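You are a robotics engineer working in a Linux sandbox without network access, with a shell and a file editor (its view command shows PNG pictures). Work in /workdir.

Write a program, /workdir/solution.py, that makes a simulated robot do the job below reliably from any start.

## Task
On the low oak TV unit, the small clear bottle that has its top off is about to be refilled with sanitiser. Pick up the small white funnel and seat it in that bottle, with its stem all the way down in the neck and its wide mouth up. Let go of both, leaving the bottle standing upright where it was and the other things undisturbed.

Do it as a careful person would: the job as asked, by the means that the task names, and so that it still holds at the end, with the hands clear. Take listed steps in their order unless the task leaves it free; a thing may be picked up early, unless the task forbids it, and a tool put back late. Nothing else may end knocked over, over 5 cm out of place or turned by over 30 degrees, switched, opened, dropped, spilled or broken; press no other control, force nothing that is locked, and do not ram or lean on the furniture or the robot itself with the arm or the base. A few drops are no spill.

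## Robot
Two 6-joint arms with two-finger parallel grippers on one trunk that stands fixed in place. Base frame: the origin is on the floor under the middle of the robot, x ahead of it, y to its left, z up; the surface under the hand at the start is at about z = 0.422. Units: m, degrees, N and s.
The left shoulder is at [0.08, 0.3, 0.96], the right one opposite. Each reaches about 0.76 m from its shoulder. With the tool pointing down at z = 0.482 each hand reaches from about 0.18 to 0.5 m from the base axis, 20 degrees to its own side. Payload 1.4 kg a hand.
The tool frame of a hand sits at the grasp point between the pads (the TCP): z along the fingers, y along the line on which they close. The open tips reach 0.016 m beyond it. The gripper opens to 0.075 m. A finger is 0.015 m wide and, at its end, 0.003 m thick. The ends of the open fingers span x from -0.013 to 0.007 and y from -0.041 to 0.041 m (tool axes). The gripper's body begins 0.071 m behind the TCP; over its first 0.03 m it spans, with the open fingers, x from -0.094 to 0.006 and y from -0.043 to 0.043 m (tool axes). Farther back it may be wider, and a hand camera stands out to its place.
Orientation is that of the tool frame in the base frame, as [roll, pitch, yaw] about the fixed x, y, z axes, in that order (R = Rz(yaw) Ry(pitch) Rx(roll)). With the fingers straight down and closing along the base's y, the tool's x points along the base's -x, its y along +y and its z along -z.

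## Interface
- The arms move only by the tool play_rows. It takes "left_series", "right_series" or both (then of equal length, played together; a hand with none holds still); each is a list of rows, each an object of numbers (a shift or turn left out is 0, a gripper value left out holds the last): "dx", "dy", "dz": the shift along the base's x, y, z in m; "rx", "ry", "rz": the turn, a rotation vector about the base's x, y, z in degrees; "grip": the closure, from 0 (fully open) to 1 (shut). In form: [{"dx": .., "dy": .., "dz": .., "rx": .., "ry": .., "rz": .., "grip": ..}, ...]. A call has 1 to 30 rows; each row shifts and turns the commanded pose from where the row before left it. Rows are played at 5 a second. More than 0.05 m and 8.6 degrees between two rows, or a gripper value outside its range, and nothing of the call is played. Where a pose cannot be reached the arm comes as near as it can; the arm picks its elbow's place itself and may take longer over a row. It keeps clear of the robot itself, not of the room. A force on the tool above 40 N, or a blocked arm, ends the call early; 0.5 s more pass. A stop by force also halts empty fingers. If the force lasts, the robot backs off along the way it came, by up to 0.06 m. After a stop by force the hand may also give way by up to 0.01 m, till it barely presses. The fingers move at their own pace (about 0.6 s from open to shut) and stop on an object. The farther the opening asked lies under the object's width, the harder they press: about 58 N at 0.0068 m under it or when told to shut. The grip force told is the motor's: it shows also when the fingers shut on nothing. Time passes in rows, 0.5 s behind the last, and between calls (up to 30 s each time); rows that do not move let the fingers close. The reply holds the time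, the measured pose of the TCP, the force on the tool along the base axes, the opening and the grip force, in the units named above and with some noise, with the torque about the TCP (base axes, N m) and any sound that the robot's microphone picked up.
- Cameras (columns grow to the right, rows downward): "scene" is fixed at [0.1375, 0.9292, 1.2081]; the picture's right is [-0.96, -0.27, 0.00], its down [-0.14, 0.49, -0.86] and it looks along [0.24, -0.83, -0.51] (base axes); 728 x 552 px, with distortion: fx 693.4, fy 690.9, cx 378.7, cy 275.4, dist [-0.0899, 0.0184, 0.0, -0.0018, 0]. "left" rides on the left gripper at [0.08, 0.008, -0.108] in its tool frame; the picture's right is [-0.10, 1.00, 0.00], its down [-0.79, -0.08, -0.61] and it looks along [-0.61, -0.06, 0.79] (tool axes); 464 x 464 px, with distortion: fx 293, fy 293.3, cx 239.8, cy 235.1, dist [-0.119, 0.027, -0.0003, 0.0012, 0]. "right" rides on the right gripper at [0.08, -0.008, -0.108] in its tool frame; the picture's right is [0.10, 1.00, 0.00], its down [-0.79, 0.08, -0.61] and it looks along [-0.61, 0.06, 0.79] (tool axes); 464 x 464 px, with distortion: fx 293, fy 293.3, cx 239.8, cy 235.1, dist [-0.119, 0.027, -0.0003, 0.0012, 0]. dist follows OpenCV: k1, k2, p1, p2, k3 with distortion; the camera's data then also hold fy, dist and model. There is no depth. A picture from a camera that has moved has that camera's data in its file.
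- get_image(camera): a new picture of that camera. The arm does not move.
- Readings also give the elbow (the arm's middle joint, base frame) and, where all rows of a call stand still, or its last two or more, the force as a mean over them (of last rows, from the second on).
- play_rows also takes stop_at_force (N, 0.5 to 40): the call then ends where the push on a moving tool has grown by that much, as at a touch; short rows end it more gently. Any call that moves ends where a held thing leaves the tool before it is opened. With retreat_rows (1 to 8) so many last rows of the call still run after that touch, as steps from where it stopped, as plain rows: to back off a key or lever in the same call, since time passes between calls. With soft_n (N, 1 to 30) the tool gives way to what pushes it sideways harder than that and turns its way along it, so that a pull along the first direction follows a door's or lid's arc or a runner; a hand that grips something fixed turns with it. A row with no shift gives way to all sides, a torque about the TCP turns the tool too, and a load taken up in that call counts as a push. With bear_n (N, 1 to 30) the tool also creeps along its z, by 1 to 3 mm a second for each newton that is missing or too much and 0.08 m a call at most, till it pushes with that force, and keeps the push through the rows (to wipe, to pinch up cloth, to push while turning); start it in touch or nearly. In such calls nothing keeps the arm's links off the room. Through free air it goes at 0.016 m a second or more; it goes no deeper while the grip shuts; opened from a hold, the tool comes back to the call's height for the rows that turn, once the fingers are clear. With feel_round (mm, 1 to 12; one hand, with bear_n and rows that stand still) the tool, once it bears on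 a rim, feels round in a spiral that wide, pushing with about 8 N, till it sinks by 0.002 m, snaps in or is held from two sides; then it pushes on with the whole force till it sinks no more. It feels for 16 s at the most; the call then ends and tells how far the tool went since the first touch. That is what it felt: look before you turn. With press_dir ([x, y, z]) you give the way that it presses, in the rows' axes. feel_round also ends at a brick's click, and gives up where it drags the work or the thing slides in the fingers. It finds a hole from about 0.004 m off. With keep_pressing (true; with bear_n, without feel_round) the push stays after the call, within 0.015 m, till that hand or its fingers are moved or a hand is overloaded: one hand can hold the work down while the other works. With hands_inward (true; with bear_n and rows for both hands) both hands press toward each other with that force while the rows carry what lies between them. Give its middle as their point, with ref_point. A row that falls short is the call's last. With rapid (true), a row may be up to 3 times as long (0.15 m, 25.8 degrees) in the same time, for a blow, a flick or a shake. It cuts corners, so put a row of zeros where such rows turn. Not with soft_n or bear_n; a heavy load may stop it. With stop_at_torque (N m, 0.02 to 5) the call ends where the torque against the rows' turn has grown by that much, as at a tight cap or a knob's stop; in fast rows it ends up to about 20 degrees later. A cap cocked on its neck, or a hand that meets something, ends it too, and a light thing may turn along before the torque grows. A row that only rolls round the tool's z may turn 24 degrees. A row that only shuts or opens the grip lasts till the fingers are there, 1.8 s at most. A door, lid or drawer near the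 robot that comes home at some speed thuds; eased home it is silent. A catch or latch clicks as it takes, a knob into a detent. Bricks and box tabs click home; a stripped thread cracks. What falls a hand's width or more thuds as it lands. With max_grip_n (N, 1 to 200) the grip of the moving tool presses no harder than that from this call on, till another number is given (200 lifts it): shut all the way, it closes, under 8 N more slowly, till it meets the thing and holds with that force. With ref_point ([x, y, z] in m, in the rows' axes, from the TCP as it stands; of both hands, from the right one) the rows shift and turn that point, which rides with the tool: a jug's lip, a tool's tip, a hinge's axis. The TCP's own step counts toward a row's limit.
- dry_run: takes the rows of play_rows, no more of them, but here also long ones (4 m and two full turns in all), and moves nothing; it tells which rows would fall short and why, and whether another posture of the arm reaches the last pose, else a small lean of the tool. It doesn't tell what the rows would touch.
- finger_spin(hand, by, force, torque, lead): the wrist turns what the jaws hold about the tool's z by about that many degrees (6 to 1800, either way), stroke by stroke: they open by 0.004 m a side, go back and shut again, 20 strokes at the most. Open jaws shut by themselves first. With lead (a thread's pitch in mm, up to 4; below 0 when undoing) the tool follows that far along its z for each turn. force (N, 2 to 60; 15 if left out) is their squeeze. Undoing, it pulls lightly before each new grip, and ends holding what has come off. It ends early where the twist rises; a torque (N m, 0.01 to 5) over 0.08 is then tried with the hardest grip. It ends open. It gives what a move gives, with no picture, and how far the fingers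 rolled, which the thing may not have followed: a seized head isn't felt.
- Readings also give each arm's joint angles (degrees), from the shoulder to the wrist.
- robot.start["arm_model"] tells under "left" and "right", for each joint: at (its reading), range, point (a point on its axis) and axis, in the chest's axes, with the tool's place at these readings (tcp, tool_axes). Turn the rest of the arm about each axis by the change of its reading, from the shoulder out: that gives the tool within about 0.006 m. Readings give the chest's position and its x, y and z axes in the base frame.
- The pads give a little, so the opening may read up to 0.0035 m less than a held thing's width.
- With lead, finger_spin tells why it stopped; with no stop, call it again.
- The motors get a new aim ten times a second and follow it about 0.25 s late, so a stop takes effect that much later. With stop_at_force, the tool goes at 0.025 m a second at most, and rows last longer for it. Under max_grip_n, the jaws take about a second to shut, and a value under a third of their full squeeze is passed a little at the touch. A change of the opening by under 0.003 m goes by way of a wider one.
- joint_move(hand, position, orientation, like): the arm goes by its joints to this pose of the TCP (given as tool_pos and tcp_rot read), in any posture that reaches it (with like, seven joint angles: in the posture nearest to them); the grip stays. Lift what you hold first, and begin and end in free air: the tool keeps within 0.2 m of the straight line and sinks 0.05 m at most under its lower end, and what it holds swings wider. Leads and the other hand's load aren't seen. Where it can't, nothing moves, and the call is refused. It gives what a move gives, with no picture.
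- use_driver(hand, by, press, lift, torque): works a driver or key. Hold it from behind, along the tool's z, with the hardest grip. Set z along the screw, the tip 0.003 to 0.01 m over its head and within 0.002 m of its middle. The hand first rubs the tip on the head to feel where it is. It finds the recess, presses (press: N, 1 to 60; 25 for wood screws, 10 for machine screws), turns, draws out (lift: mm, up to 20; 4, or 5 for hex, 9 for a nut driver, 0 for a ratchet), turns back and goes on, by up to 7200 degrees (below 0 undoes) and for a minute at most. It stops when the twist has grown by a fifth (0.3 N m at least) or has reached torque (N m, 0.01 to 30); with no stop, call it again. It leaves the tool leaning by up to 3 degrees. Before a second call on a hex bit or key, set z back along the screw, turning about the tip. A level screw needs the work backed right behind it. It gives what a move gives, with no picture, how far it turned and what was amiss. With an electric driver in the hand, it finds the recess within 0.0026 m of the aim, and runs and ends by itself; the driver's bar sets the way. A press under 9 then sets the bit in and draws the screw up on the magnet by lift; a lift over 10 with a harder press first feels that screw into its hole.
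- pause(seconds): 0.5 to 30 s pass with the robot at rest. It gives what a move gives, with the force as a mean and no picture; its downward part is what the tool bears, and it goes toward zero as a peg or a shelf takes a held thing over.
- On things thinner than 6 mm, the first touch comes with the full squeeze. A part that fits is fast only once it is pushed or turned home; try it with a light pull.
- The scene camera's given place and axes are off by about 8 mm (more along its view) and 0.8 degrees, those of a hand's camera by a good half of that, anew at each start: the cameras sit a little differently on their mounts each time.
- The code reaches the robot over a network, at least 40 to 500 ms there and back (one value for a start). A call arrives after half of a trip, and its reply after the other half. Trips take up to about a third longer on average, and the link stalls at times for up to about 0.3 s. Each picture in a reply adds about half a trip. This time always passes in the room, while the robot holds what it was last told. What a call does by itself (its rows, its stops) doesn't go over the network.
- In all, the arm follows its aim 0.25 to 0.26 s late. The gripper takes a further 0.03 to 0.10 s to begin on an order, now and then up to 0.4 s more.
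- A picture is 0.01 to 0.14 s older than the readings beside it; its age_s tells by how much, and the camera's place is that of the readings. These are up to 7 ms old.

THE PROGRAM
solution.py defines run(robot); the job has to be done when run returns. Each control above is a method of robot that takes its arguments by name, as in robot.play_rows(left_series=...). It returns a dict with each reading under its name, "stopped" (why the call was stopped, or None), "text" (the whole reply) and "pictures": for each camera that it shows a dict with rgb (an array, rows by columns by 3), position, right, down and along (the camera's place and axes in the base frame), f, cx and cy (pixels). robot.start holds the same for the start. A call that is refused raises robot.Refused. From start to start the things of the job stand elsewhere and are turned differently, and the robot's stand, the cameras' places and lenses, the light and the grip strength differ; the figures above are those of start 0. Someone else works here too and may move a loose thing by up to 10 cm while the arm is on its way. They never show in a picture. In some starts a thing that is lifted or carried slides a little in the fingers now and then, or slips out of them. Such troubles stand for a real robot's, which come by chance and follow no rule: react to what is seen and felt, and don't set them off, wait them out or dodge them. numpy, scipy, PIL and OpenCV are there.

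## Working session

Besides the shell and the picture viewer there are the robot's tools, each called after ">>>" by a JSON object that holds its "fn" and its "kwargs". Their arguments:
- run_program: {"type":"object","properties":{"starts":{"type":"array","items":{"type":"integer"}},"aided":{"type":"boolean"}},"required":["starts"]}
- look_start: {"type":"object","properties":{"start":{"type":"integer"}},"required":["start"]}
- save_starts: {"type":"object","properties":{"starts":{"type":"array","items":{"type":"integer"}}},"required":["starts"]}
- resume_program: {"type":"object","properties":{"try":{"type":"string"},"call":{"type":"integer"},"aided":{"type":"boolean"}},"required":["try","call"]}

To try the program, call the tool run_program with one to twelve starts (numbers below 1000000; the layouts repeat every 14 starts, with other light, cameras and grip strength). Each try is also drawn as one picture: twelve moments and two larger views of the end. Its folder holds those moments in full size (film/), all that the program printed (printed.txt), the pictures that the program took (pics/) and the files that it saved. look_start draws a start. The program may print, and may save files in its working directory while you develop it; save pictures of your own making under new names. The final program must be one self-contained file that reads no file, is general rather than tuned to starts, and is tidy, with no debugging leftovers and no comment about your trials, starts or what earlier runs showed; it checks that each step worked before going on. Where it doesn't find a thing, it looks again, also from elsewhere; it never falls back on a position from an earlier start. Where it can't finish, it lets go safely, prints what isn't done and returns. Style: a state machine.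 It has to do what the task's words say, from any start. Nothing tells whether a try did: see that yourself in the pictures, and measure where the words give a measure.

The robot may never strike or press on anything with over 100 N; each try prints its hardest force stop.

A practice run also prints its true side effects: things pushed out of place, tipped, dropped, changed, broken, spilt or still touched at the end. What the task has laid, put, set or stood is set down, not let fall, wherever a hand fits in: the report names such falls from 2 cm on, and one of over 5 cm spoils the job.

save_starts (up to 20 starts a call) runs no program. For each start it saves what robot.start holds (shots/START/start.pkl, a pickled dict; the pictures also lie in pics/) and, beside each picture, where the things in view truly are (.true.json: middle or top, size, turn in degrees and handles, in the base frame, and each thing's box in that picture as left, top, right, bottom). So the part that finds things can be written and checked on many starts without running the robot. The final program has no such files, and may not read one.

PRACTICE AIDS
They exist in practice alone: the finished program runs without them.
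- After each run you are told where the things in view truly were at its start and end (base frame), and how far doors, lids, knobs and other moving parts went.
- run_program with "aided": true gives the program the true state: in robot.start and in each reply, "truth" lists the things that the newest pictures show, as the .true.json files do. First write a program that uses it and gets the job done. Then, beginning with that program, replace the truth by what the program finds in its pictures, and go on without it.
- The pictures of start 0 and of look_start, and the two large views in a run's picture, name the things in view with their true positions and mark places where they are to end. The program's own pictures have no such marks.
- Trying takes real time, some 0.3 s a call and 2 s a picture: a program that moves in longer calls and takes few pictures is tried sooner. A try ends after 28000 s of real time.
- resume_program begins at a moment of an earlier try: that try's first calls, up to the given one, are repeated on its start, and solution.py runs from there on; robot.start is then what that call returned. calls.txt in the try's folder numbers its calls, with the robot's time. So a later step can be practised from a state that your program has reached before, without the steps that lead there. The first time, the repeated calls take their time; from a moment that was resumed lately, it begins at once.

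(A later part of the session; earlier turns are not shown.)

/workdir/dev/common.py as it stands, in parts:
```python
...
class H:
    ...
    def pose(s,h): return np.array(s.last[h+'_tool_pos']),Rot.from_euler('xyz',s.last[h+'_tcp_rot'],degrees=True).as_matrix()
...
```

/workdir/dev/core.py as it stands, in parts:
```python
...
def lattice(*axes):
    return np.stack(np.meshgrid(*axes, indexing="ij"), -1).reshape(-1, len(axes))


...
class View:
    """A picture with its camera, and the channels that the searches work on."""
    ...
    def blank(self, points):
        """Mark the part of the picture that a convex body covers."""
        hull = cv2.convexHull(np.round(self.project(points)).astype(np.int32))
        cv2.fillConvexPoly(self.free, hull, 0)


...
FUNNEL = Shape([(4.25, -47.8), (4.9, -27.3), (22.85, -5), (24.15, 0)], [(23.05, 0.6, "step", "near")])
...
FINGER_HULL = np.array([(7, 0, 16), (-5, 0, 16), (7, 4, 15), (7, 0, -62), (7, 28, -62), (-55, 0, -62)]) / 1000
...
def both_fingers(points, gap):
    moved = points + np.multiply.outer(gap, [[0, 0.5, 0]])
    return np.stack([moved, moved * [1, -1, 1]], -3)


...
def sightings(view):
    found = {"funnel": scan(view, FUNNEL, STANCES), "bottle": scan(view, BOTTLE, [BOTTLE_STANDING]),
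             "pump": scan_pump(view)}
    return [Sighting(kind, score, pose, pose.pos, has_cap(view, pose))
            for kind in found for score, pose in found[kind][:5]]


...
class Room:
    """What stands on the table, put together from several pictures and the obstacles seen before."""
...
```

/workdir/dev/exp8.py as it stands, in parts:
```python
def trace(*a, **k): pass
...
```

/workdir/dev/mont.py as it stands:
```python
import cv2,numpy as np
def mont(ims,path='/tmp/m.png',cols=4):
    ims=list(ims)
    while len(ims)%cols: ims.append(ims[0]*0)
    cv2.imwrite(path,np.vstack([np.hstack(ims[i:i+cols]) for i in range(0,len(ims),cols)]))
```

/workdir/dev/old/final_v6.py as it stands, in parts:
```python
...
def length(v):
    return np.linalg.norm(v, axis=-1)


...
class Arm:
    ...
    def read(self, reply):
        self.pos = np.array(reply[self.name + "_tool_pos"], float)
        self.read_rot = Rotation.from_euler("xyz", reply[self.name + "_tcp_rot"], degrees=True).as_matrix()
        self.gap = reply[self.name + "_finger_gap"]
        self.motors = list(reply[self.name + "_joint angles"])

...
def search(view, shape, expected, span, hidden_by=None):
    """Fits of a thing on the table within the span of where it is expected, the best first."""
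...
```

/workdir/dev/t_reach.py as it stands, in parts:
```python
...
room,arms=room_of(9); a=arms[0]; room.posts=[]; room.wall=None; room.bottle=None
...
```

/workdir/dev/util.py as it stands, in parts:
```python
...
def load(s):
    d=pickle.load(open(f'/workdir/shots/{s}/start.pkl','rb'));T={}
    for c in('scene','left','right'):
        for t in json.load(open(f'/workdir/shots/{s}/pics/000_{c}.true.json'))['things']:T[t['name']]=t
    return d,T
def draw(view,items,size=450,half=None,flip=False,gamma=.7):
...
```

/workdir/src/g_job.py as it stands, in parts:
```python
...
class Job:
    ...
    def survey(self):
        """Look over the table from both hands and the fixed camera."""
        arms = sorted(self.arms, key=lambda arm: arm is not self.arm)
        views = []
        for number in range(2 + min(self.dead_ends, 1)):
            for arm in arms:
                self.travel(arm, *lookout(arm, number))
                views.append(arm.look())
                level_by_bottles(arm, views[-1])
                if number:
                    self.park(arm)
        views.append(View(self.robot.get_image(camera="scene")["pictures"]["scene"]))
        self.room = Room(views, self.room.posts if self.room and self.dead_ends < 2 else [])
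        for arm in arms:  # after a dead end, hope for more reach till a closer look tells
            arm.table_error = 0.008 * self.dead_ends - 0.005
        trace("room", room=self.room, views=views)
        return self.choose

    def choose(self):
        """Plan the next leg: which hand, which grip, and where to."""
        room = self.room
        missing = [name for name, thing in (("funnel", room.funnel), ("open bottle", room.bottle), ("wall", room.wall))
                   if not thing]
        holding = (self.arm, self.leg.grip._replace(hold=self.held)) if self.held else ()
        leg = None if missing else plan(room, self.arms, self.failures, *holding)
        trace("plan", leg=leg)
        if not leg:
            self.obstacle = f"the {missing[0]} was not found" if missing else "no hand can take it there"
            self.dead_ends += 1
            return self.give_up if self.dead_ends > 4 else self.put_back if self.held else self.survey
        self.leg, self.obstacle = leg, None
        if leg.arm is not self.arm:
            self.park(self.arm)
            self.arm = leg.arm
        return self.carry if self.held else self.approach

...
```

```bash
cd /workdir; ls -d runs/*start134; for d in runs/*start134; do echo $d; cat $d/printed.txt | head -3; wc -l < $d/calls.txt; done; d=$(ls -d runs/*start134 | head -1); awk '{printf "%s:%s:%s ",$1,$2,substr($4,1,1)}' $d/calls.txt; echo; ls data/$(basename $d) | grep png | tr '\n' ' '
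```

```text
runs/046_start134
runs/047_start134
runs/048_start134
runs/050_start134
runs/046_start134
Not done: the funnel is not seated in the bottle, as the open bottle was not found.
179
runs/047_start134
clock: 257.7
left_tool_pos: [0.3103, 0.3297, 0.7998]
left_tcp_rot: [179.0, 1.9, 145.3]
93
runs/048_start134
Done: the funnel is seated in the bottle.
322
runs/050_start134
Done: the funnel is seated in the bottle.
201
1:0.8:j 2:3.6:p 3:3.7:g 4:4.9:j 5:7.7:p 6:7.8:g 7:11.4:p 8:11.4:g 9:15.2:p 10:18.1:p 11:18.2:g 12:21.7:p 13:21.8:g 14:53.0:p 15:58.2:p 16:58.3:g 17:60.2:p 18:62.7:p 19:64.1:p 20:64.2:g 21:66.6:p 22:66.7:g 23:68.8:p 24:68.9:g 25:70.8:p 26:70.9:g 27:72.4:p 28:74.2:p 29:77.0:p 30:78.5:p 31:83.7:p 32:83.8:g 33:85.3:p 34:85.4:g 35:88.9:p 36:88.9:g 37:92.5:p 38:95.7:p 39:95.7:g 40:99.5:p 41:99.6:g 42:135.0:p 43:135.1:g 44:137.1:p 45:139.1:p 46:140.3:p 47:140.3:g 48:142.7:p 49:142.7:g 50:144.8:p 51:144.9:g 52:147.1:p 53:147.2:g 54:148.7:p 55:150.5:p 56:153.5:p 57:155.0:p 58:160.2:p 59:160.3:g 60:161.8:p 61:161.9:g 62:165.1:p 63:165.2:g 64:168.7:p 65:172.1:p 66:172.2:g 67:175.8:p 68:175.9:g 69:211.1:p 70:211.2:g 71:213.4:p 72:216.1:p 73:217.3:p 74:217.4:g 75:219.7:p 76:219.8:g 77:221.9:p 78:222.0:g 79:224.1:p 80:224.2:g 81:226.7:p 82:227.9:p 83:229.3:p 84:231.1:p 85:232.6:p 86:234.4:p 87:234.5:g 88:247.3:p 89:249.0:p 90:249.1:g 91:257.7:p 92:259.5:p 93:260.3:j 94:266.3:p 95:266.4:g 96:274.6:p 97:276.4:p 98:278.1:p 99:280.1:p 100:284.6:p 101:284.6:g 102:286.1:p 103:286.2:g 104:289.5:p 105:289.6:g 106:293.0:p 107:296.4:p 108:296.5:g 109:300.4:p 110:300.4:g 111:331.6:p 112:331.7:g 113:333.2:p 114:333.2:g 115:336.5:p 116:336.6:g 117:339.9:p 118:343.1:p 119:343.2:g 120:346.8:p 121:351.8:p 122:351.9:g 123:357.2:p 124:361.0:p 125:361.1:g 126:365.1:p 127:365.2:g 128:396.4:p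 129:396.5:g 130:398.0:p 131:398.1:g 132:401.3:p 133:401.4:g 134:404.8:p 135:408.0:p 136:408.1:g 137:411.7:p 138:416.5:p 139:416.6:g 140:421.7:p 141:425.5:p 142:425.6:g 143:429.6:p 144:429.7:g 145:460.9:p 146:461.0:g 147:462.4:p 148:462.5:g 149:465.8:p 150:465.9:g 151:469.2:p 152:472.4:p 153:472.5:g 154:476.1:p 155:480.5:p 156:480.6:g 157:485.3:p 158:489.1:p 159:489.2:g 160:493.3:p 161:493.3:g 162:524.6:p 163:524.6:g 164:526.1:p 165:526.2:g 166:529.5:p 167:529.5:g 168:532.9:p 169:536.3:p 170:536.4:g 171:540.0:p 172:544.6:p 173:544.7:g 174:549.8:p 175:553.6:p 176:553.7:g 177:557.8:p 178:557.9:g 179:589.1:p 
000_left.png 000_right.png 000_scene.png 003_left.png 007_right.png 009_left.png 013_right.png 016_scene.png 021_right.png 026_right.png 028_right.png 030_right.png 033_right.png 041_right.png 043_left.png 046_right.png 050_left.png 052_scene.png 055_right.png 059_right.png 062_right.png 064_right.png 066_right.png 074_right.png 076_left.png 078_right.png 082_left.png 084_scene.png 087_right.png 091_right.png 093_right.png 095_right.png 098_right.png 105_right.png 109_right.png 115_right.png 122_right.png 124_left.png 127_right.png 130_left.png 132_scene.png 135_right.png 137_left.png 139_right.png 142_left.png 146_right.png 149_left.png 151_scene.png 154_right.png 156_left.png 158_right.png 161_left.png 164_right.png 168_left.png 170_scene.png 173_right.png 175_left.png 177_right.png 180_left.png 183_right.png 187_left.png 189_scene.png 192_right.png 194_left.png 196_right.png 199_left.png 202_right.png 206_left.png 208_scene.png 
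```

```bash
cd /workdir; cat > solution.py <<'E'
import numpy as np
from scipy.spatial.transform import Rotation
def run(robot):
    def show(tag, r):
        p = robot.get_image(camera="left")
        t = [t for t in p.get("truth", []) if "funnel" in t["name"]]
        R = Rotation.from_euler("xyz", r["left_tcp_rot"], degrees=True).as_matrix()
        rel = t and np.round((np.array(t[0]["centre"]) - r["left_tool_pos"]) @ R * 1000, 1)
        print(tag, r["clock"], r["left_finger_gap"], r["left_grip_force"], r["stopped"], rel, t and t[0]["tilt"])
    show("start", robot.start)
    for k in range(4):
        for s in (1, -1):
            rows = [dict(dx=0.0002 * s, dy=0.0016 * s, dz=-0.0058 * s, rx=-1.5 * s, ry=-1.2 * s, rz=-1.6 * s)] * 8 + [dict(dx=0.0)] * 2
            r = robot.play_rows(left_series=rows)
            show(k, r)
            if r["stopped"]:
                return
E
```

```text
(no output)
```

>>> {"fn": "resume_program", "kwargs": {"try": "062_start166", "call": 57, "aided": true}}

```text
start 166: the program ran to its end; ended at 113 s after 3 calls; force stops 0; side effects: funnel tipped; funnel on the floor; funnel was dropped, not set down; picture: runs/066_start166/film.png
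truly, at the start (base frame, m): small funnel middle [0.412, 0.025, 0.445], turned 106.0 degrees; small white-topped spray bottle middle [0.33, -0.032, 0.467], turned -47.0 degrees; large black pump head middle [0.373, -0.193, 0.654], slid to -0.0 (shut 0.0, open 0.014); large black pump top middle [0.37, -0.199, 0.531], turned 165.0 degrees; large black-topped pump bottle middle [0.37, -0.199, 0.52], turned 165.0 degrees; small pink pump middle [0.529, -0.04, 0.533], slid to -0.0 (shut 0.0, open 0.006); pink pump top middle [0.525, -0.037, 0.474], turned -41.0 degrees; pink spray button middle [0.587, 0.022, 0.533], slid to -0.0 (shut 0.0, open 0.005); clear spray cover middle [0.587, 0.022, 0.529], turned -35.0 degrees; small pink-topped lotion bottle middle [0.525, -0.037, 0.467], turned -41.0 degrees; pink spray top middle [0.587, 0.022, 0.475], turned -35.0 degrees; small pink-topped spray bottle middle [0.587, 0.022, 0.467], turned -35.0 degrees; white spray button middle [0.69, 0.056, 0.432], slid to -0.0 (shut 0.0, open 0.005); clear spray cover middle [0.693, 0.054, 0.432], turned -135.0 degrees; white spray top middle [0.73, 0.015, 0.436], turned -135.0 degrees
truly, at the end (base frame, m): small funnel middle [0.262, 0.049, 0.03], turned 43.0 degrees; small white-topped spray bottle middle [0.33, -0.032, 0.467], turned -47.0 degrees; large black pump head middle [0.373, -0.193, 0.654], slid to -0.0 (shut 0.0, open 0.014); large black pump top middle [0.37, -0.199, 0.531], turned 165.0 degrees; small pink pump middle [0.529, -0.04, 0.533], slid to -0.0 (shut 0.0, open 0.006); large black-topped pump bottle middle [0.37, -0.199, 0.52], turned 165.0 degrees; pink pump top middle [0.525, -0.037, 0.474], turned -41.0 degrees; small pink-topped lotion bottle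 middle [0.525, -0.037, 0.467], turned -41.0 degrees; pink spray button middle [0.587, 0.022, 0.533], slid to -0.0 (shut 0.0, open 0.005); clear spray cover middle [0.587, 0.022, 0.529], turned -35.0 degrees; pink spray top middle [0.587, 0.022, 0.475], turned -35.0 degrees; small pink-topped spray bottle middle [0.587, 0.022, 0.467], turned -35.0 degrees; white spray button middle [0.69, 0.056, 0.432], slid to -0.0 (shut 0.0, open 0.005); clear spray cover middle [0.693, 0.054, 0.432], turned -135.0 degrees; white spray top middle [0.73, 0.015, 0.436], turned -135.0 degrees
truly, parts that move: large black pump head slides from 0 (shut) to 14 (open) mm: -0 at the start, -0 to -0 on the way, -0 at the end; small pink pump slides from 0 (shut) to 6 (open) mm: -0 at the start, -0 to -0 on the way, -0 at the end; pink spray button slides from 0 (shut) to 5 (open) mm: -0 at the start, -0 to -0 on the way, -0 at the end; white spray button slides from 0 (shut) to 5 (open) mm: -0 at the start, -0 to -0 on the way, -0 at the end
start 110.2 0.0456 11.0 None [ 8.   1.5 18.1] 17
0 112.9 0.0348 0.0 stopped in row 10 (left hand): the held thing left the tool; the commanded pose is now the measured one [457.8  -5.1 384.9] 172
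```

```bash
cd /workdir; sed -n 405,435p dev/old/final_v6.py; sed -n 710,735p dev/old/final_v6.py; cat runs/062_start166/pics/066_left.json | head -c 700; echo; cat > solution.py <<'E'
import numpy as np
from scipy.spatial.transform import Rotation
def run(robot):
    def show(tag, r):
        p = robot.get_image(camera="left")
        t = [t for t in p.get("truth", []) if "funnel" in t["name"]]
        R = Rotation.from_euler("xyz", r["left_tcp_rot"], degrees=True).as_matrix()
        rel = t and np.round((np.array(t[0]["centre"]) - r["left_tool_pos"]) @ R * 1000, 1)
        print(tag, r["clock"], r["left_finger_gap"], r["left_grip_force"], r["stopped"], rel, t and t[0]["tilt"])
    show("start", robot.start)
    for k in range(8):
        r = robot.pause(seconds=1)
        show("still", r)
    for k in range(4):
        for s in (1, -1):
            rows = [dict(dx=0.0002 * s, dy=0.0016 * s, dz=-0.0058 * s, rx=-1.5 * s, ry=-1.2 * s, rz=-1.6 * s)] * 8 + [dict(dx=0.0)] * 2
            r = robot.play_rows(left_series=rows)
            show(k, r)
            if r["stopped"]:
                return
E
```

```text
        drop[:40] = 0
        if drop.max() > best[0]:
            best = (drop.max(), (away, (drop.argmax() + 4.5) * 0.005))
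    return best[1]


# ---------------------------------------------------------------- the arms

CLOSING_FORCE, HOLDING_FORCE = 6, 12
ROW_TIME = 0.2
BEND_PER_METRE = 3.5  # radians; keeps a stretched arm from whipping its elbow

# One finger in the tool frame, in mm, with y counted outward from its pad.
FINGER_EDGES = (
    [(-4.2, 0, 15), (-9.7, 0, 9), (-16.9, 0, 0), (-23, 0, -9), (-29.2, 0, -19), (-35.2, 0, -28)],
    [(7, 4.5, 13), (7, 6, 5), (7, 7.5, -5), (7, 10.7, -15), (7, 15, -25), (7, 19.1, -35)],
)
FINGER_HULL = np.array([(7, 0, 16), (-5, 0, 16), (7, 4, 15), (7, 0, -62), (7, 28, -62), (-55, 0, -62)]) / 1000
FINGER_FRAME = np.vstack([FINGER_HULL[:3] * 1000] + [along_lines(chain, 4)[0] for chain in (
    [(7, 0, -62), (7, 0, 16), (-5, 0, 16), (-35, 0, -28), (-60, 0, -50), (-94, 0, -60), (-94, 20, -60),
     (-40, 35, -62), (7, 35, -62), (7, 17, -30), (7, 4, 15)],
    [(-40, 35, -62), (-20, 12, -20)])]) / 1000
# Balls (x, y, z, radius) round the gripper's body, its shaft, and the camera on its stalk.
HAND_BALLS = np.array(
    [(x, y, -86, 17) for x in (-8, -43, -80) for y in (-30, 0, 30)]
    + [(-43, 0, z, 31) for z in (-120, -150, -180)]
    + [(x, 0, -126, 9) for x in (0, 20, 40, 60)] + [(86, 0, -116, 24)]) / 1000
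CHEST = np.array([(-0.15, -0.26, 0.79), (0.15, 0.26, 1.2)])  # corners of a box round the robot's upper body
WAIST = 0.11  # radius of the column under it




def finger_scores(view, gap):
    """How well the fingers' edges fit a picture, given in the tool frame, for each shift of the camera."""
    brightness = view.rgb.mean(axis=2)
    scores = 0
    for edge, outward in zip(FINGER_EDGES, (-1, 1)):
        for points, side in zip(both_fingers(along_lines(edge, 2)[0] / 1000, gap), (1, -1)):
            pixels = view.project(points - MOUNT_SHIFTS[:, None])
            across = unit(view.project(points + [0, 0.001 * side * outward, 0]) - view.project(points))
            inner, outer = sample(view.rgb, pixels - across), sample(view.rgb, pixels + across)
            dark = (sample(brightness, pixels - 4 * across) < 90) & (sample(view.wood, pixels - 4 * across) < 0.5)
            contrast = length(outer - inner)
            scores += (dark * contrast / (contrast + 25)).mean(axis=1) / 4
    return scores - 0.01 * dot(MOUNT_SHIFTS, MOUNT_SHIFTS) / 0.006 ** 2


# ---------------------------------------------------------------- the room

Sighting = namedtuple("Sighting", "kind score pose first_pos capped")
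Post = namedtuple("Post", "top radius")  # an upright cylinder that is to be kept clear of

STANCES = [STANDING, UPSIDE_DOWN] + [lying(angle) for angle in np.arange(24) * np.pi / 12]


def sightings(view):
{"position": [0.2528, 0.0759, 0.6231], "right": [0.8015, 0.5976, -0.0237], "down": [0.2596, -0.3119, 0.9139], "along": [0.5387, -0.7387, -0.4052], "f": 293.0, "cx": 239.8, "cy": 235.1, "fy": 293.3, "dist": [-0.119, 0.027, -0.0003, 0.0012, 0], "model": "radial", "age_s": 0.109}
```

>>> {"fn": "resume_program", "kwargs": {"try": "062_start166", "call": 57, "aided": true}}

```text
start 166: the program ran to its end; ended at 145 s after 33 calls; force stops 0; side effects: funnel is still touched; picture: runs/067_start166/film.png
truly, at the start (base frame, m): small funnel middle [0.412, 0.025, 0.445], turned 106.0 degrees; small white-topped spray bottle middle [0.33, -0.032, 0.467], turned -47.0 degrees; large black pump head middle [0.373, -0.193, 0.654], slid to -0.0 (shut 0.0, open 0.014); large black pump top middle [0.37, -0.199, 0.531], turned 165.0 degrees; large black-topped pump bottle middle [0.37, -0.199, 0.52], turned 165.0 degrees; small pink pump middle [0.529, -0.04, 0.533], slid to -0.0 (shut 0.0, open 0.006); pink pump top middle [0.525, -0.037, 0.474], turned -41.0 degrees; pink spray button middle [0.587, 0.022, 0.533], slid to -0.0 (shut 0.0, open 0.005); clear spray cover middle [0.587, 0.022, 0.529], turned -35.0 degrees; small pink-topped lotion bottle middle [0.525, -0.037, 0.467], turned -41.0 degrees; pink spray top middle [0.587, 0.022, 0.475], turned -35.0 degrees; small pink-topped spray bottle middle [0.587, 0.022, 0.467], turned -35.0 degrees; white spray button middle [0.69, 0.056, 0.432], slid to -0.0 (shut 0.0, open 0.005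); clear spray cover middle [0.693, 0.054, 0.432], turned -135.0 degrees; white spray top middle [0.73, 0.015, 0.436], turned -135.0 degrees
truly, at the end (base frame, m): small funnel middle [0.312, -0.002, 0.636], turned 145.0 degrees; small white-topped spray bottle middle [0.33, -0.032, 0.467], turned -47.0 degrees; large black pump head middle [0.373, -0.193, 0.654], slid to -0.0 (shut 0.0, open 0.014); large black pump top middle [0.37, -0.199, 0.531], turned 165.0 degrees; large black-topped pump bottle middle [0.37, -0.199, 0.52], turned 165.0 degrees; small pink pump middle [0.529, -0.04, 0.533], slid to -0.0 (shut 0.0, open 0.006); pink pump top middle [0.525, -0.037, 0.474], turned -41.0 degrees; small pink-topped lotion bottle middle [0.525, -0.037, 0.467], turned -41.0 degrees; pink spray button middle [0.587, 0.022, 0.533], slid to -0.0 (shut 0.0, open 0.005); clear spray cover middle [0.587, 0.022, 0.529], turned -35.0 degrees; pink spray top middle [0.587, 0.022, 0.475], turned -35.0 degrees; small pink-topped spray bottle middle [0.587, 0.022, 0.467], turned -35.0 degrees; white spray button middle [0.69, 0.056, 0.432], slid to -0.0 (shut 0.0, open 0.005); clear spray cover middle [0.693, 0.054, 0.432], turned -135.0 degrees
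truly, parts that move: large black pump head slides from 0 (shut) to 14 (open) mm: -0 at the start, -0 to -0 on the way, -0 at the end; small pink pump slides from 0 (shut) to 6 (open) mm: -0 at the start, -0 to -0 on the way, -0 at the end; pink spray button slides from 0 (shut) to 5 (open) mm: -0 at the start, -0 to -0 on the way, -0 at the end; white spray button slides from 0 (shut) to 5 (open) mm: -0 at the start, -0 to -0 on the way, -0 at the end
start 109.7 0.0465 8.6 None [ 8.9  0.2 17.9] 16
still 111.4 0.0465 7.9 None [ 8.8  0.1 17.9] 16
still 113.1 0.0465 7.8 None [ 8.8  0.1 18. ] 16
still 114.8 0.0465 8.5 None [ 8.8  0.1 18. ] 16
still 116.5 0.0465 7.8 None [ 8.7  0.1 18. ] 16
still 118.2 0.0465 7.9 None [ 8.8  0.1 18.1] 16
still 119.9 0.0465 8.4 None [ 8.8  0.1 18.1] 16
still 121.6 0.0465 7.8 None [ 8.8  0.1 18.2] 16
still 123.3 0.0465 8.2 None [ 8.8  0.  18.3] 16
0 126.0 0.0465 7.7 None [ 8.1  1.  17. ] 2
0 128.7 0.0455 10.9 None [ 8.5  2.7 17.6] 17
1 131.4 0.0455 9.8 None [ 8.   1.7 17.1] 6
1 134.1 0.0455 10.7 None [ 8.4  2.8 18.3] 17
2 136.8 0.0455 10.5 None [ 8.   1.7 17.1] 6
2 139.5 0.0455 10.6 None [ 8.2  2.8 18. ] 17
3 142.2 0.0455 10.2 None [ 8.4  2.3 16.8] 6
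3 144.9 0.0455 10.1 None [ 8.6  2.9 18.3] 17
```

```bash
cd /workdir; cp dev/old/final_v6.py solution.py; cd dev; cat > t_shift.py <<'E'
import glob,re,numpy as np
np.set_printoptions(precision=1,suppress=True,linewidth=200)
def held(x):
    m=re.search(r'gap ([\d.]+) held \[(.*?)\](.*)',x)
    if not m: return None
    t=re.search(r'yaw (-?\d+) tilt (\d+)',m.group(3))
    if not t: return None
    yaw,tilt=np.radians([float(t.group(1)),float(t.group(2))])
    ax=np.array([np.sin(tilt)*np.cos(yaw),np.sin(tilt)*np.sin(yaw),np.cos(tilt)])
    return np.r_[float(m.group(1)),[float(v) for v in m.group(2).split()],np.degrees(np.arctan2(-ax[0],-ax[2])),np.degrees(np.arcsin(ax[1]))]
rows=[]
for f in sorted(glob.glob('/workdir/runs/0[2-9]*_start*/trace.txt')):
    run=f.split('/')[3]; S=[l for l in open(f) if l.startswith('==')]
    for a,b in zip(S,S[1:]):
        if a.split()[1]=='carry' and b.split()[1] in('align','set_down'):
            A,B=held(a),held(b)
            if A is not None and B is not None and A[0]>40: rows.append((run,A,B))
D=np.array([B-A for r,A,B in rows]); Bs=np.array([B for r,A,B in rows])
print(len(rows)); print(np.percentile(D,[0,5,25,50,75,95,100],axis=0)); print(np.percentile(Bs,[0,5,25,50,75,95,100],axis=0))
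for r,A,B in sorted(rows,key=lambda x:x[2][0])[:14]+sorted(rows,key=lambda x:-x[2][0])[:6]: print(r,A,B)
print()
for r,A,B in sorted(rows,key=lambda x:-np.linalg.norm((x[2]-x[1])[1:4]))[:8]: print(r,A,B)
E
python3 t_shift.py
```

```text
141
[[ -2.9  -9.1  -1.1 -15.6 -17.  -10.3]
 [ -1.4  -1.   -0.2  -2.7  -6.3  -4. ]
 [  0.   -0.1  -0.1  -0.9  -0.1  -0. ]
 [  0.    0.1   0.   -0.2   0.    0. ]
 [  0.    0.5   0.1   0.2   0.1   0.1]
 [  0.    1.9   0.3   1.1   1.6   2.6]
 [  0.6   8.6   1.2  13.7  15.8  10.8]]
[[ 43.5 -12.9  -1.1  -5.4 -30.  -11.1]
 [ 43.9  -8.3  -0.4  -1.2 -19.9  -7.6]
 [ 44.7  -6.   -0.2   1.6  38.   -1. ]
 [ 45.5  -4.4   0.    3.2  42.   -0. ]
 [ 46.2  -3.    0.2   4.8  46.    0. ]
 [ 46.6  -0.8   0.5   9.7 100.1   3. ]
 [ 46.8   3.3   0.6  14.8 113.   16.4]]
057_start2037 [46.4 -5.2  0.1  2.8 46.  -0.7] [ 43.5  -0.9  -0.3  -5.1  39.7 -11.1]
057_start2037 [ 43.5  -0.9  -0.3  -5.1  39.7 -11.1] [ 43.5  -0.8  -0.3  -5.2  39.7 -11.1]
036_start83 [46.4 -5.3 -0.4  1.  33.6  5.6] [43.6  3.3 -0.1  1.9 23.  16.4]
052_start2018 [44.9 -5.8  0.2  4.  45.  -1.4] [43.6 -6.3  0.3  3.7 44.8 -4.9]
026_start61 [46.  -5.5 -0.   3.8 39.  -1.3] [43.7 -1.   0.2 -2.  29.7 -4.5]
052_start2021 [45.4 -4.7 -0.1  1.1 39.  -1.3] [43.8 -2.9  0.2 -1.2 36.  -0.6]
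060_start2074 [44.2 -7.5 -0.4  1.6 41.9  2.7] [43.8 -8.3 -0.1  1.2 42.   0.7]
027_start75 [46.1 -3.3 -0.   0.  34.   0.6] [43.9 -3.3 -0.3 -3.2 32.8  3.8]
051_start2004 [44.2 -2.7  0.1  0.5 38.  -0.6] [43.9 -3.6  0.2 -0.6 37.8 -4.3]
026_start59 [44.8 -4.7  0.3  2.8 42.  -1.3] [44.  -4.3  0.4  1.7 43.6 -6.2]
025_start53 [44.2 -7.5  0.2  2.6 47.  -0.7] [44.1 -8.8  0.5  4.1 46.  -0.7]
026_start58 [ 44.5  -0.7  -0.4   9.4 100.   -3.9] [ 44.1  -0.3  -0.2   9.2 100.1  -8.9]
036_start84 [45.4 -5.1 -0.2  1.9 34.9 -2.3] [44.1 -3.3 -0.3 -0.6 34.9 -2.9]
037_start1453 [44.6 -6.3 -0.2  3.4 47.   0. ] [44.1 -8.5 -0.1  4.6 46.8  5.1]
024_start27 [ 46.8  -3.4   0.3  11.  -22.    1.5] [ 46.8  -4.9   0.2  12.1 -19.9   1.7]
022_start24 [ 46.7  -4.1   0.2   6.8 105.1   5.8] [ 46.7  -4.    0.2   6.6 104.1   4.9]
024_start25 [ 46.7  -2.9  -0.2   8.5 -22.7  -3.9] [ 46.7  -2.5   0.3   8.8 -26.   -1.3]
025_start51 [46.6 -3.5 -0.1  1.8 42.  -0. ] [46.6 -3.2 -0.   1.4 42.  -0. ]
036_start82 [46.6 -3.4 -0.6  1.4 31.  -0.5] [46.6 -3.  -0.4  0.8 32.  -0.5]
051_start2011 [46.6 -6.3 -0.1  4.1 42.  -0. ] [46.6 -5.9  0.   3.5 42.  -0. ]

057_start2036 [ 46.  -12.9  -1.1  14.8  61.8  -6.2] [46.  -4.3  0.1 -0.8 44.8 -4.2]
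057_start2036 [46.6 -3.8 -0.   1.1 46.  -0.7] [ 46.  -12.9  -1.1  14.8  61.8  -6.2]
057_start2037 [46.4 -5.2  0.1  2.8 46.  -0.7] [ 43.5  -0.9  -0.3  -5.1  39.7 -11.1]
036_start83 [46.4 -5.3 -0.4  1.  33.6  5.6] [43.6  3.3 -0.1  1.9 23.  16.4]
041_start86 [44.7 -9.3  0.2  9.4 57.  -0. ] [44.3 -5.2  0.1  3.2 43.  -0. ]
026_start61 [46.  -5.5 -0.   3.8 39.  -1.3] [43.7 -1.   0.2 -2.  29.7 -4.5]
024_start27 [44.9 -8.9  0.3  5.1 46.   0. ] [ 44.9 -12.3   0.5  11.3  50.    0. ]
042_start114 [ 46.  -10.8  -0.3   9.7  57.   -1.7] [46.  -7.2 -0.5  4.6 43.  -2. ]
```

```bash
cd /workdir; sed -n 326,392p solution.py; sed -n 735,838p solution.py; sed -n 1127,1194p solution.py
```

```text
def lying(angle):
    return Pose(UP * (TABLE_Z + FUNNEL_RADIUS * np.cos(LYING)),
                bearing(angle) * np.cos(LYING) + UP * np.sin(LYING))


def scan(view, shape, stances, area=TABLE_AREA, least=0.55, on_wood=True):
    """The places on the table where the shape may be in one of the stances, best first."""
    step = max(0.002, 1.6 * view.pixel_size(np.r_[np.mean(area, axis=0), TABLE_Z]))
    places = lattice(*(np.arange(lo, hi, step) for lo, hi in zip(*area)), [0.0])
    ring = bearing(np.arange(8) * np.pi / 4) * 0.04
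    found = []
    for stance in stances:
        middles = places + stance.pos - stance.axis * shape.height / 4
        likely = view.shows(middles) & (view.at(view.wood, middles) < 0.5)
        if on_wood:
            around = at_height(middles[likely], TABLE_Z + 0.01)[:, None] + ring
            likely[likely] = view.at(view.wood, around).mean(axis=1) > 0.3
        kept = places[likely]
        _, tiles = np.unique(np.floor(kept[:, :2] / (12 * step)) @ [1000, 1], return_inverse=True)
        for tile in range(tiles.max(initial=-1) + 1):
            group = kept[tiles == tile]
            middle = group.mean(axis=0)
            scores = match(view, shape, Pose(stance.pos + middle, stance.axis), group - middle, on_wood)
            if scores.max() > least:
                found.append((scores.max(), Pose(stance.pos + group[scores.argmax()], stance.axis)))
    best = []
    for score, pose in sorted(found, key=lambda f: -f[0]):
        if all(length((pose.pos - other.pos) * LEVEL) > 0.028 for _, other in best):
            best.append((score, pose))
    return best


def has_cap(view, bottle, hidden_by=None):
    """Whether the bottle's top shows as pink, or too bright for a clear neck; None if it is hidden."""
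    cap = bottle.pos + lattice([-0.004, 0, 0.004], [-0.004, 0, 0.004], [-0.008, -0.003, 0.002])
    seen = view.shows(cap)
    if hidden_by is not None:
        seen &= ~FUNNEL.covers(hidden_by, view.pos, cap, margin=0.002)
    if seen.mean() < 0.5:
        return None
    pink, red = (np.median(view.at(channel, cap[seen])) for channel in (view.pink, view.rgb[..., 0]))
    return bool(pink > PINK or red > GLARE)


def scan_pump(view):
    """The likeliest place of the tall pump bottle: a clear body on the oak under a black top."""
    places = lattice(*(np.arange(lo, hi, 0.004) for lo, hi in zip(*TABLE_AREA)), [TABLE_Z])
    brightness = view.rgb.max(axis=2) / view.wood_red
    black = ((brightness < 0.6) & (view.wood < 0.5)).astype(np.float32)
    clear = ((view.pale > 0.12 * view.wood_red) & (view.wood < 0.5)).astype(np.float32)
    places = places[view.shows(places + UP * 0.2) & (view.at(black, places + UP * 0.2) > 0.5)]

    def share(image, radius, heights):
        offsets = (bearing(np.arange(8) * np.pi / 4) * radius + UP * np.array(heights)[:, None, None]).reshape(-1, 3)
        points = places[:, None] + offsets
        seen = view.shows(points)
        return dot(view.at(image, points), seen) / np.maximum(seen.sum(axis=1), len(offsets) / 2)

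    scores = (share(black, 0.011, [0.195, 0.205]) * share(black, 0.003, [0.22, 0.235])
              * share(clear, 0.018, [0.01, 0.04, 0.07, 0.1, 0.13]) * (1 - share(black, 0.03, [0.19]))
              * np.minimum(1, 2 * share(view.wood, 0.06, [0.0])))
    if scores.max(initial=0) < 0.3:
        return []
    return [(scores.max(), Pose(places[scores > 0.9 * scores.max()].mean(axis=0), UP))]


def find_wall(views):
def sightings(view):
    found = {"funnel": scan(view, FUNNEL, STANCES), "bottle": scan(view, BOTTLE, [BOTTLE_STANDING]),
             "pump": scan_pump(view)}
    return [Sighting(kind, score, pose, pose.pos, has_cap(view, pose))
            for kind in found for score, pose in found[kind][:5]]


def turned_with(view, pos, turns):
    """Where a place that the view shows lies at its height, if the camera is truly turned so."""
    rays = (pos - view.pos) @ np.swapaxes(turns, -1, -2)
    return view.pos + rays * (pos - view.pos)[..., 2:] / rays[..., 2:]


def alike(a, b):
    return a.kind == b.kind and a.pose.axis @ b.pose.axis > 0.85


def register(views):
    """Turn each view till what it shows falls on what the others show, since no camera is quite true."""
    vectors = lattice(*[np.radians(np.arange(-7, 7.1, 0.7))] * 3)
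    turns = turn(vectors)
    seen = [sightings(view) for view in views]
    fixes = [np.eye(3)] * len(views)
    for spread in (0.04, 0.025, 0.016, 0.016):
        for i, view in enumerate(views):
            scores = -60 * dot(vectors, vectors) * length(view.pos - np.r_[np.mean(TABLE_AREA, axis=0), TABLE_Z]) ** 2
            for s in seen[i]:
                places = turned_with(view, s.first_pos, turns)
                for others in seen[:i] + seen[i + 1:]:
                    votes = [(o.score - 0.5) * np.exp(-(length(places - o.pose.pos) / spread) ** 2)
                             for o in others if alike(s, o)]
                    scores += (s.score - 0.5) * np.max(votes + [0 * scores], axis=0)
            fixes[i] = turns[scores.argmax()]
            seen[i] = [s._replace(pose=Pose(turned_with(view, s.first_pos, fixes[i]), s.pose.axis)) for s in seen[i]]
    for view, fix in zip(views, fixes):
        view.axes = fix @ view.axes
    return sum(seen, [])


class Room:
    """What stands on the table, put together from several pictures and the obstacles seen before."""

    def __init__(self, views, known_posts=()):
        groups = self._group(register(views))
        drift = np.median([s.pose.pos - s.first_pos for group in groups for s in group] or [0 * UP], axis=0)
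        for view in views:
            view.pos = view.pos - drift
        self.wall = find_wall(views)
        self.funnel, self.bottle, self.posts = None, None, []
        taken = []

        def is_new(pos):
            return all(length((pos - other) * LEVEL) > 0.028 for other in taken)

        for group in groups:
            kind, axis = group[0].kind, unit(np.sum([s.pose.axis for s in group], axis=0))
            pos = np.mean([s.pose.pos for s in group], axis=0) - drift
            if not is_new(pos):
                continue
            taken.append(pos)
            if kind == "pump":
                self.posts += [Post(at_height(pos, TABLE_Z + 0.2), 0.045), Post(at_height(pos, TABLE_Z + 0.25), 0.035)]
            elif kind == "funnel":
                self.funnel = self.funnel or Pose(at_height(pos, group[0].pose.pos[2]), axis)
            elif not self.bottle and np.mean([s.capped for s in group if s.capped is not None] or [1]) < 0.5:
                self.bottle = Pose(pos, UP)
            else:
                self.posts.append(Post(pos + UP * 0.033, 0.018))
        self.posts += [post for post in known_posts if is_new(post.top)]

    @staticmethod
    def _group(seen):
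        """Sightings of one thing from different sides, the surest things first."""
        groups = []
        for s in sorted(seen, key=lambda s: -s.score):
            for group in groups:
                if alike(s, group[0]) and length(s.pose.pos - group[0].pose.pos) < 0.022:
                    group.append(s)
                    break
            else:
                groups.append([s])
        sure = [group for group in groups if len(group) > 1 and group[0].score > 0.62]
        return sorted(sure, key=lambda group: -sum(s.score - 0.5 for s in group))

    def shift(self, by):
        by = by * LEVEL
        self.posts = [Post(top + by, radius) for top, radius in self.posts]
        self.bottle = self.bottle and Pose(self.bottle.pos + by, self.bottle.axis)
        self.wall = self.wall and (self.wall[0], self.wall[1] + self.wall[0] @ by)

    def clearance(self, centres, radii, spare_bottle=True):
        """The least gap between each set of balls and the wall and the things."""
        gaps = [self.wall[1] - centres @ self.wall[0] if self.wall else np.ones(centres.shape[:-1])]
        for top, radius in self.posts + ([Post(self.bottle.pos, 0.016)] if spare_bottle and self.bottle else []):
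            beside, above = length((centres - top) * LEVEL) - radius, centres[..., 2] - top[2]
            gaps.append(np.hypot(np.maximum(beside, 0), np.maximum(above, 0)))
        return (np.min(gaps, axis=0) - radii).min(axis=-1)


# ---------------------------------------------------------------- grips and plans

SPINS = np.radians(np.arange(0, 360, 4.0))
STAND_OFF = 0.085  # from a place of work to where the hand first looks at it
FINGERTIP = np.array([0.001, 0.0, 0.016])  # midway between the two, in the tool frame
def lookout(arm, number):
    *pos, heading, tilt = LOOKOUTS[arm.name][number]
    return np.array(pos), Rotation.from_euler("yz", [180 - tilt, heading], degrees=True).as_matrix()


def track(view, shape, expected, rivals=(), hidden_by=None):
    """A thing's pose, about where it is expected or else at a rival guess, and the share of edges that agree."""
    steps = np.arange(-0.009, 0.0091, 0.001)
    shifts = lattice(steps, steps, [0.0]) @ frame_along(unit(expected.pos - view.pos)).T

    def fits_from(guess):
        scores = match(view, shape, guess, shifts, on_wood=False, hidden_by=hidden_by)
        return [fit(view, shape, Pose(guess.pos + shift, guess.axis), 0.008, 5.0, hidden_by, reaches)
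                for shift in (0 * UP, shifts[scores.argmax()]) for reaches in (WIDE_SEARCH, NARROW_SEARCH)]

    fits = fits_from(expected)
    if max(agree for _, agree in fits) < PLAIN:
        fits += [(pose, agree - 0.06) for guess in rivals for pose, agree in fits_from(guess)]
    pose, agree = max(fits, key=lambda f: f[1])
    return pose, agree


def swung(funnel, pivot):
    """Poses that the funnel may have swung to round a pivot."""
    steps = np.radians(np.arange(-56, 57, 14))
    swings = turn(lattice(steps, steps, [0.0]) @ frame_along(funnel.axis).T)
    return [Pose(pivot + swing @ (funnel.pos - pivot), swing @ funnel.axis) for swing in swings]


def believed(pose, agree, last=None):
    """A fitted pose, or None if the picture doesn't bear it out. A faint one counts where the thing was just seen."""
    stayed = last and length(pose.pos - last.pos) < 0.004
    return pose if agree > (FAINT if stayed else SURE) else None


def track_funnel(view, last):
    """The funnel's pose, if it is still about where it was; else None."""
    rivals = [Pose(last.pos + 0.016 * way, last.axis) for way in bearing(np.arange(6) * np.pi / 3) @ view.axes.T]
    return believed(*track(view, FUNNEL, last, rivals), last)


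def track_bottle(view, top, hidden_by, last=None):
    """The pose of the upright bottle with its top about there, or None. Its clear neck is easily misjudged."""
    rivals = [Pose(top + UP * rise, UP) for rise in (-0.012, -0.006, 0.006, 0.012)]
    return believed(*track(view, BOTTLE, Pose(top, UP), rivals, hidden_by), last)


def search(view, shape, expected, span, hidden_by=None):
    """Fits of a thing on the table within the span of where it is expected, the best first."""
    area = (expected.pos[:2] - span, expected.pos[:2] + span)
    fits = []
    for yaw in [0] if abs(expected.axis[2]) > 0.9 else [-0.25, 0, 0.25]:
        for rise in (-0.012, 0, 0.012):
            stance = Pose(UP * (expected.pos[2] + rise), turn(UP * yaw) @ expected.axis)
            guesses = scan(view, shape, [stance], area, least=0.1, on_wood=False)[:2]
            fits += [fit(view, shape, guess, hidden_by=hidden_by) for _, guess in guesses]
    fits.sort(key=lambda f: -f[1])
    return fits


def find_funnel(view, expected):
    return next((pose for pose, agree in search(view, FUNNEL, expected, 0.05) if agree > SURE), None)


def find_bottle(view, expected, hidden_by):
    """The open bottle near where it is expected, or None. One whose top is hidden counts only if it is right there."""
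    for pose, _ in search(view, BOTTLE, Pose(expected.pos, UP), 0.045, hidden_by)[:3]:
        bottle = track_bottle(view, pose.pos, hidden_by)
```

```bash
cd /workdir/dev; cat > t_ghost.py <<'E'
from util import *
import core
core.trace=lambda *a,**k:None
d='/workdir/runs/062_start166/pics/'
def pic(n):
    p=json.load(open(d+n+'.json')); p['rgb']=cv2.imread(d+n+'.png')[...,::-1].copy(); return p
names=['152_left','154_right','156_left','159_right','163_left','166_right','168_scene']
views=[]
for n in names:
    v=View(pic(n))
    if 'scene' not in n:
        s=1 if 'left' in n else -1
        ax=np.array([[-.10*s,1,0],[-.79,-.08*s,-.61],[-.61,-.06*s,.79]]).T; ax=Rotation.from_matrix(ax).as_matrix()
        P,A=v.pos,v.axes; v.pos,v.axes=np.array([.08,.008*s,-.108]),ax
        for f in both_fingers(FINGER_HULL,.075): v.blank(f)
        v.blank(lattice([0.007, -0.06], [-0.075, 0.075], [-0.062, -0.1])); v.pos,v.axes=P,A
    views.append(v)
ims=[]
for n,v in zip(names,views):
    for s in sightings(v):
        if s.kind=='funnel':
            print(n,round(s.score,2),s.pose.pos*1000,s.pose.axis); ims.append(draw(v,[(FUNNEL,s.pose)],300,half=45))
r=Room(views); print(r.funnel, r.bottle)
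if ims: mont(ims[:12])
E
python3 t_ghost.py
```

```text
152_left 0.74 [247.7  -1.4 444.2] [-0.  -0.9  0.4]
152_left 0.72 [ 306.5 -104.2  444.2] [0.2 0.9 0.4]
152_left 0.71 [ 218.4 -398.   444.2] [ 0.5 -0.8  0.4]
152_left 0.71 [666.3  28.  444.2] [0.5 0.8 0.4]
152_left 0.69 [556.2  -5.1 444.2] [-0.8  0.5  0.4]
154_right 0.8 [603.8  23.1 444.2] [-0.9 -0.2  0.4]
154_right 0.76 [571.7  -9.  444.2] [-0.5 -0.8  0.4]
154_right 0.64 [546.6 -26.9 444.2] [-0.5 -0.8  0.4]
154_right 0.6 [ 475.2 -155.6  444.2] [0.9 0.  0.4]
154_right 0.59 [ 450.2 -177.   444.2] [-0.8 -0.5  0.4]
156_left 0.64 [618.8 -20.8 444.2] [0.  0.9 0.4]
156_left 0.62 [671.8  35.1 444.2] [0.5 0.8 0.4]
156_left 0.61 [300.5 -68.2 422. ] [-0. -0. -1.]
156_left 0.58 [579.7  -4.  444.2] [-0.7  0.7  0.4]
156_left 0.57 [ 286.5 -344.6  444.2] [-0.  -0.9  0.4]
159_right 0.64 [666.7   6.4 444.2] [-0.  -0.9  0.4]
159_right 0.62 [560.1 -42.6 444.2] [-0.5 -0.8  0.4]
159_right 0.57 [321.  -31.1 422. ] [-0. -0. -1.]
159_right 0.57 [ 349.8 -273.1  444.2] [-0.5 -0.8  0.4]
159_right 0.56 [591.8   9.3 444.2] [-0.7 -0.7  0.4]
163_left 0.75 [310.3 -51.3 422. ] [-0. -0. -1.]
163_left 0.69 [655.7   3.8 444.2] [-0.  -0.9  0.4]
163_left 0.69 [ 226.1 -367.8  444.2] [0.2 0.9 0.4]
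163_left 0.66 [681.9  18.3 444.2] [ 0.8 -0.5  0.4]
163_left 0.6 [580.3  -2.  444.2] [-0.9 -0.2  0.4]
166_right 0.6 [619.3  33.1 444.2] [0.  0.9 0.4]
166_right 0.59 [676.6  12.3 444.2] [-0.  -0.9  0.4]
166_right 0.57 [705.2  25.3 444.2] [ 0.8 -0.5  0.4]
166_right 0.55 [522.9 -42.4 422. ] [-0. -0. -1.]
168_scene 0.68 [520.  226.5 444.2] [-0.2  0.9  0.4]
Pose(pos=array([0.7, 0. , 0.4]), axis=array([-0. , -0.9,  0.4])) Pose(pos=array([ 0.3, -0. ,  0.5]), axis=array([0., 0., 1.]))
```

```bash
cd /workdir; for r in 051 052 057 059 060; do for f in runs/${r}_start*/trace.txt; do e=$(grep -c '^== enter' $f); w=$(grep -c '^== withdraw' $f); t=$(grep -o 'TB\[[^]]*\] t[0-9]*' $f | sed 's/.* t//' | sort -n | tail -1); echo -n "$(echo $f | sed 's/.*start//;s/\/.*//'):e$e/w$w/t$t "; done; echo; done; cat dev/build.py; ls dev/src 2>/dev/null; ls /workdir; grep -rn "no hand can take" --include=*.py . | grep -v "^./runs\|old/" | cut -c1-120
```

```text
2002:e1/w0/t2 2003:e1/w0/t1 2004:e1/w0/t2 2005:e2/w1/t1 2006:e1/w0/t3 2007:e1/w0/t3 2008:e2/w1/t3 2009:e1/w0/t4 2010:e6/w5/t7 2011:e1/w0/t1 2012:e2/w1/t1 2013:e1/w0/t1 
2014:e1/w0/t2 2015:e1/w0/t0 2016:e1/w0/t1 2017:e1/w0/t2 2018:e3/w2/t1 2019:e1/w0/t2 2020:e0/w0/t0 2021:e2/w1/t3 2022:e1/w0/t2 2023:e0/w0/t0 2024:e1/w0/t1 2025:e1/w0/t0 
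2030:e1/w0/t1 2032:e1/w0/t1 2033:e0/w0/t0 2034:e1/w0/t4 2035:e2/w1/t2 2036:e1/w0/t1 2037:e1/w0/t2 2038:e1/w0/t4 2039:e1/w0/t3 2040:e1/w0/t2 2041:e1/w0/t1 2043:e1/w0/t1 
2046:e3/w2/t2 2047:e2/w1/t2 2048:e1/w0/t2 2051:e1/w0/t1 2053:e1/w0/t2 2054:e1/w0/t1 2055:e1/w0/t1 2057:e1/w0/t3 2061:e2/w1/t2 2062:e2/w1/t3 2065:e1/w0/t3 2068:e1/w0/t2 
2046:e1/w0/t1 2070:e1/w0/t1 2071:e1/w0/t2 2072:e1/w0/t2 2073:e1/w0/t2 2074:e1/w0/t0 2075:e1/w0/t4 2076:e1/w0/t2 2077:e2/w1/t2 2078:e1/w0/t1 2079:e1/w0/t4 2080:e1/w0/t1 
import glob,sys,re
src=''.join(open(f).read() for f in sorted(glob.glob('/workdir/src/*.py')))
open('/workdir/dev/core.py','w').write(src)
if sys.argv[1:]==['final']:
    open('/workdir/solution.py','w').write(re.sub(r'^ *trace\(.*\n','',src,flags=re.M))
elif len(sys.argv)>1:
    extra=''.join('\n\n'+open('/workdir/dev/'+f.split('/')[-1]).read() for f in sys.argv[1:])
    open('/workdir/solution.py','w').write(src+extra)
__pycache__
cache
data
dev
pics
runs
shots
solution.py
src
start0
./src/g_job.py:300:            self.obstacle = f"the {missing[0]} was not found" if missing else "no hand can take it th
./solution.py:1401:            self.obstacle = f"the {missing[0]} was not found" if missing else "no hand can take it th
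./dev/core.py:1413:            self.obstacle = f"the {missing[0]} was not found" if missing else "no hand can take it th
```

```bash
cd /workdir; python3 - <<'E'
p='src/g_job.py'; s=open(p).read()
a='if missing else "no hand can take it there"'
assert s.count(a)==1
s=s.replace(a,'if missing else "no way was found to take it there"')
a='''            return self.choose
        bottle = self.room and self.room.bottle
'''
assert s.count(a)==1
s=s.replace(a,'''            return self.choose
        if self.held and length(self.arm.pos - self.gripped_at[0]) > 0.03:
            print("The funnel has slipped out of the fingers.")
        bottle = self.room and self.room.bottle
''')
open(p,'w').write(s)
E
python3 dev/build.py final; diff dev/old/final_v6.py solution.py; python3 -c "import solution"; python3 dev/lint.py 2>&1 | tail; grep -n "trace\|truth\|open(" solution.py; awk 'length>120' solution.py | wc -l; cp solution.py dev/old/final_v7.py; cp -r src dev/old/src_v7
```

```text
1401c1401
<             self.obstacle = f"the {missing[0]} was not found" if missing else "no hand can take it there"
---
>             self.obstacle = f"the {missing[0]} was not found" if missing else "no way was found to take it there"
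1647a1648,1649
>         if self.held and length(self.arm.pos - self.gripped_at[0]) > 0.03:
>             print("The funnel has slipped out of the fingers.")
lines 1666 False False False
unused ['_', '__init__']
undefined set()
0
```

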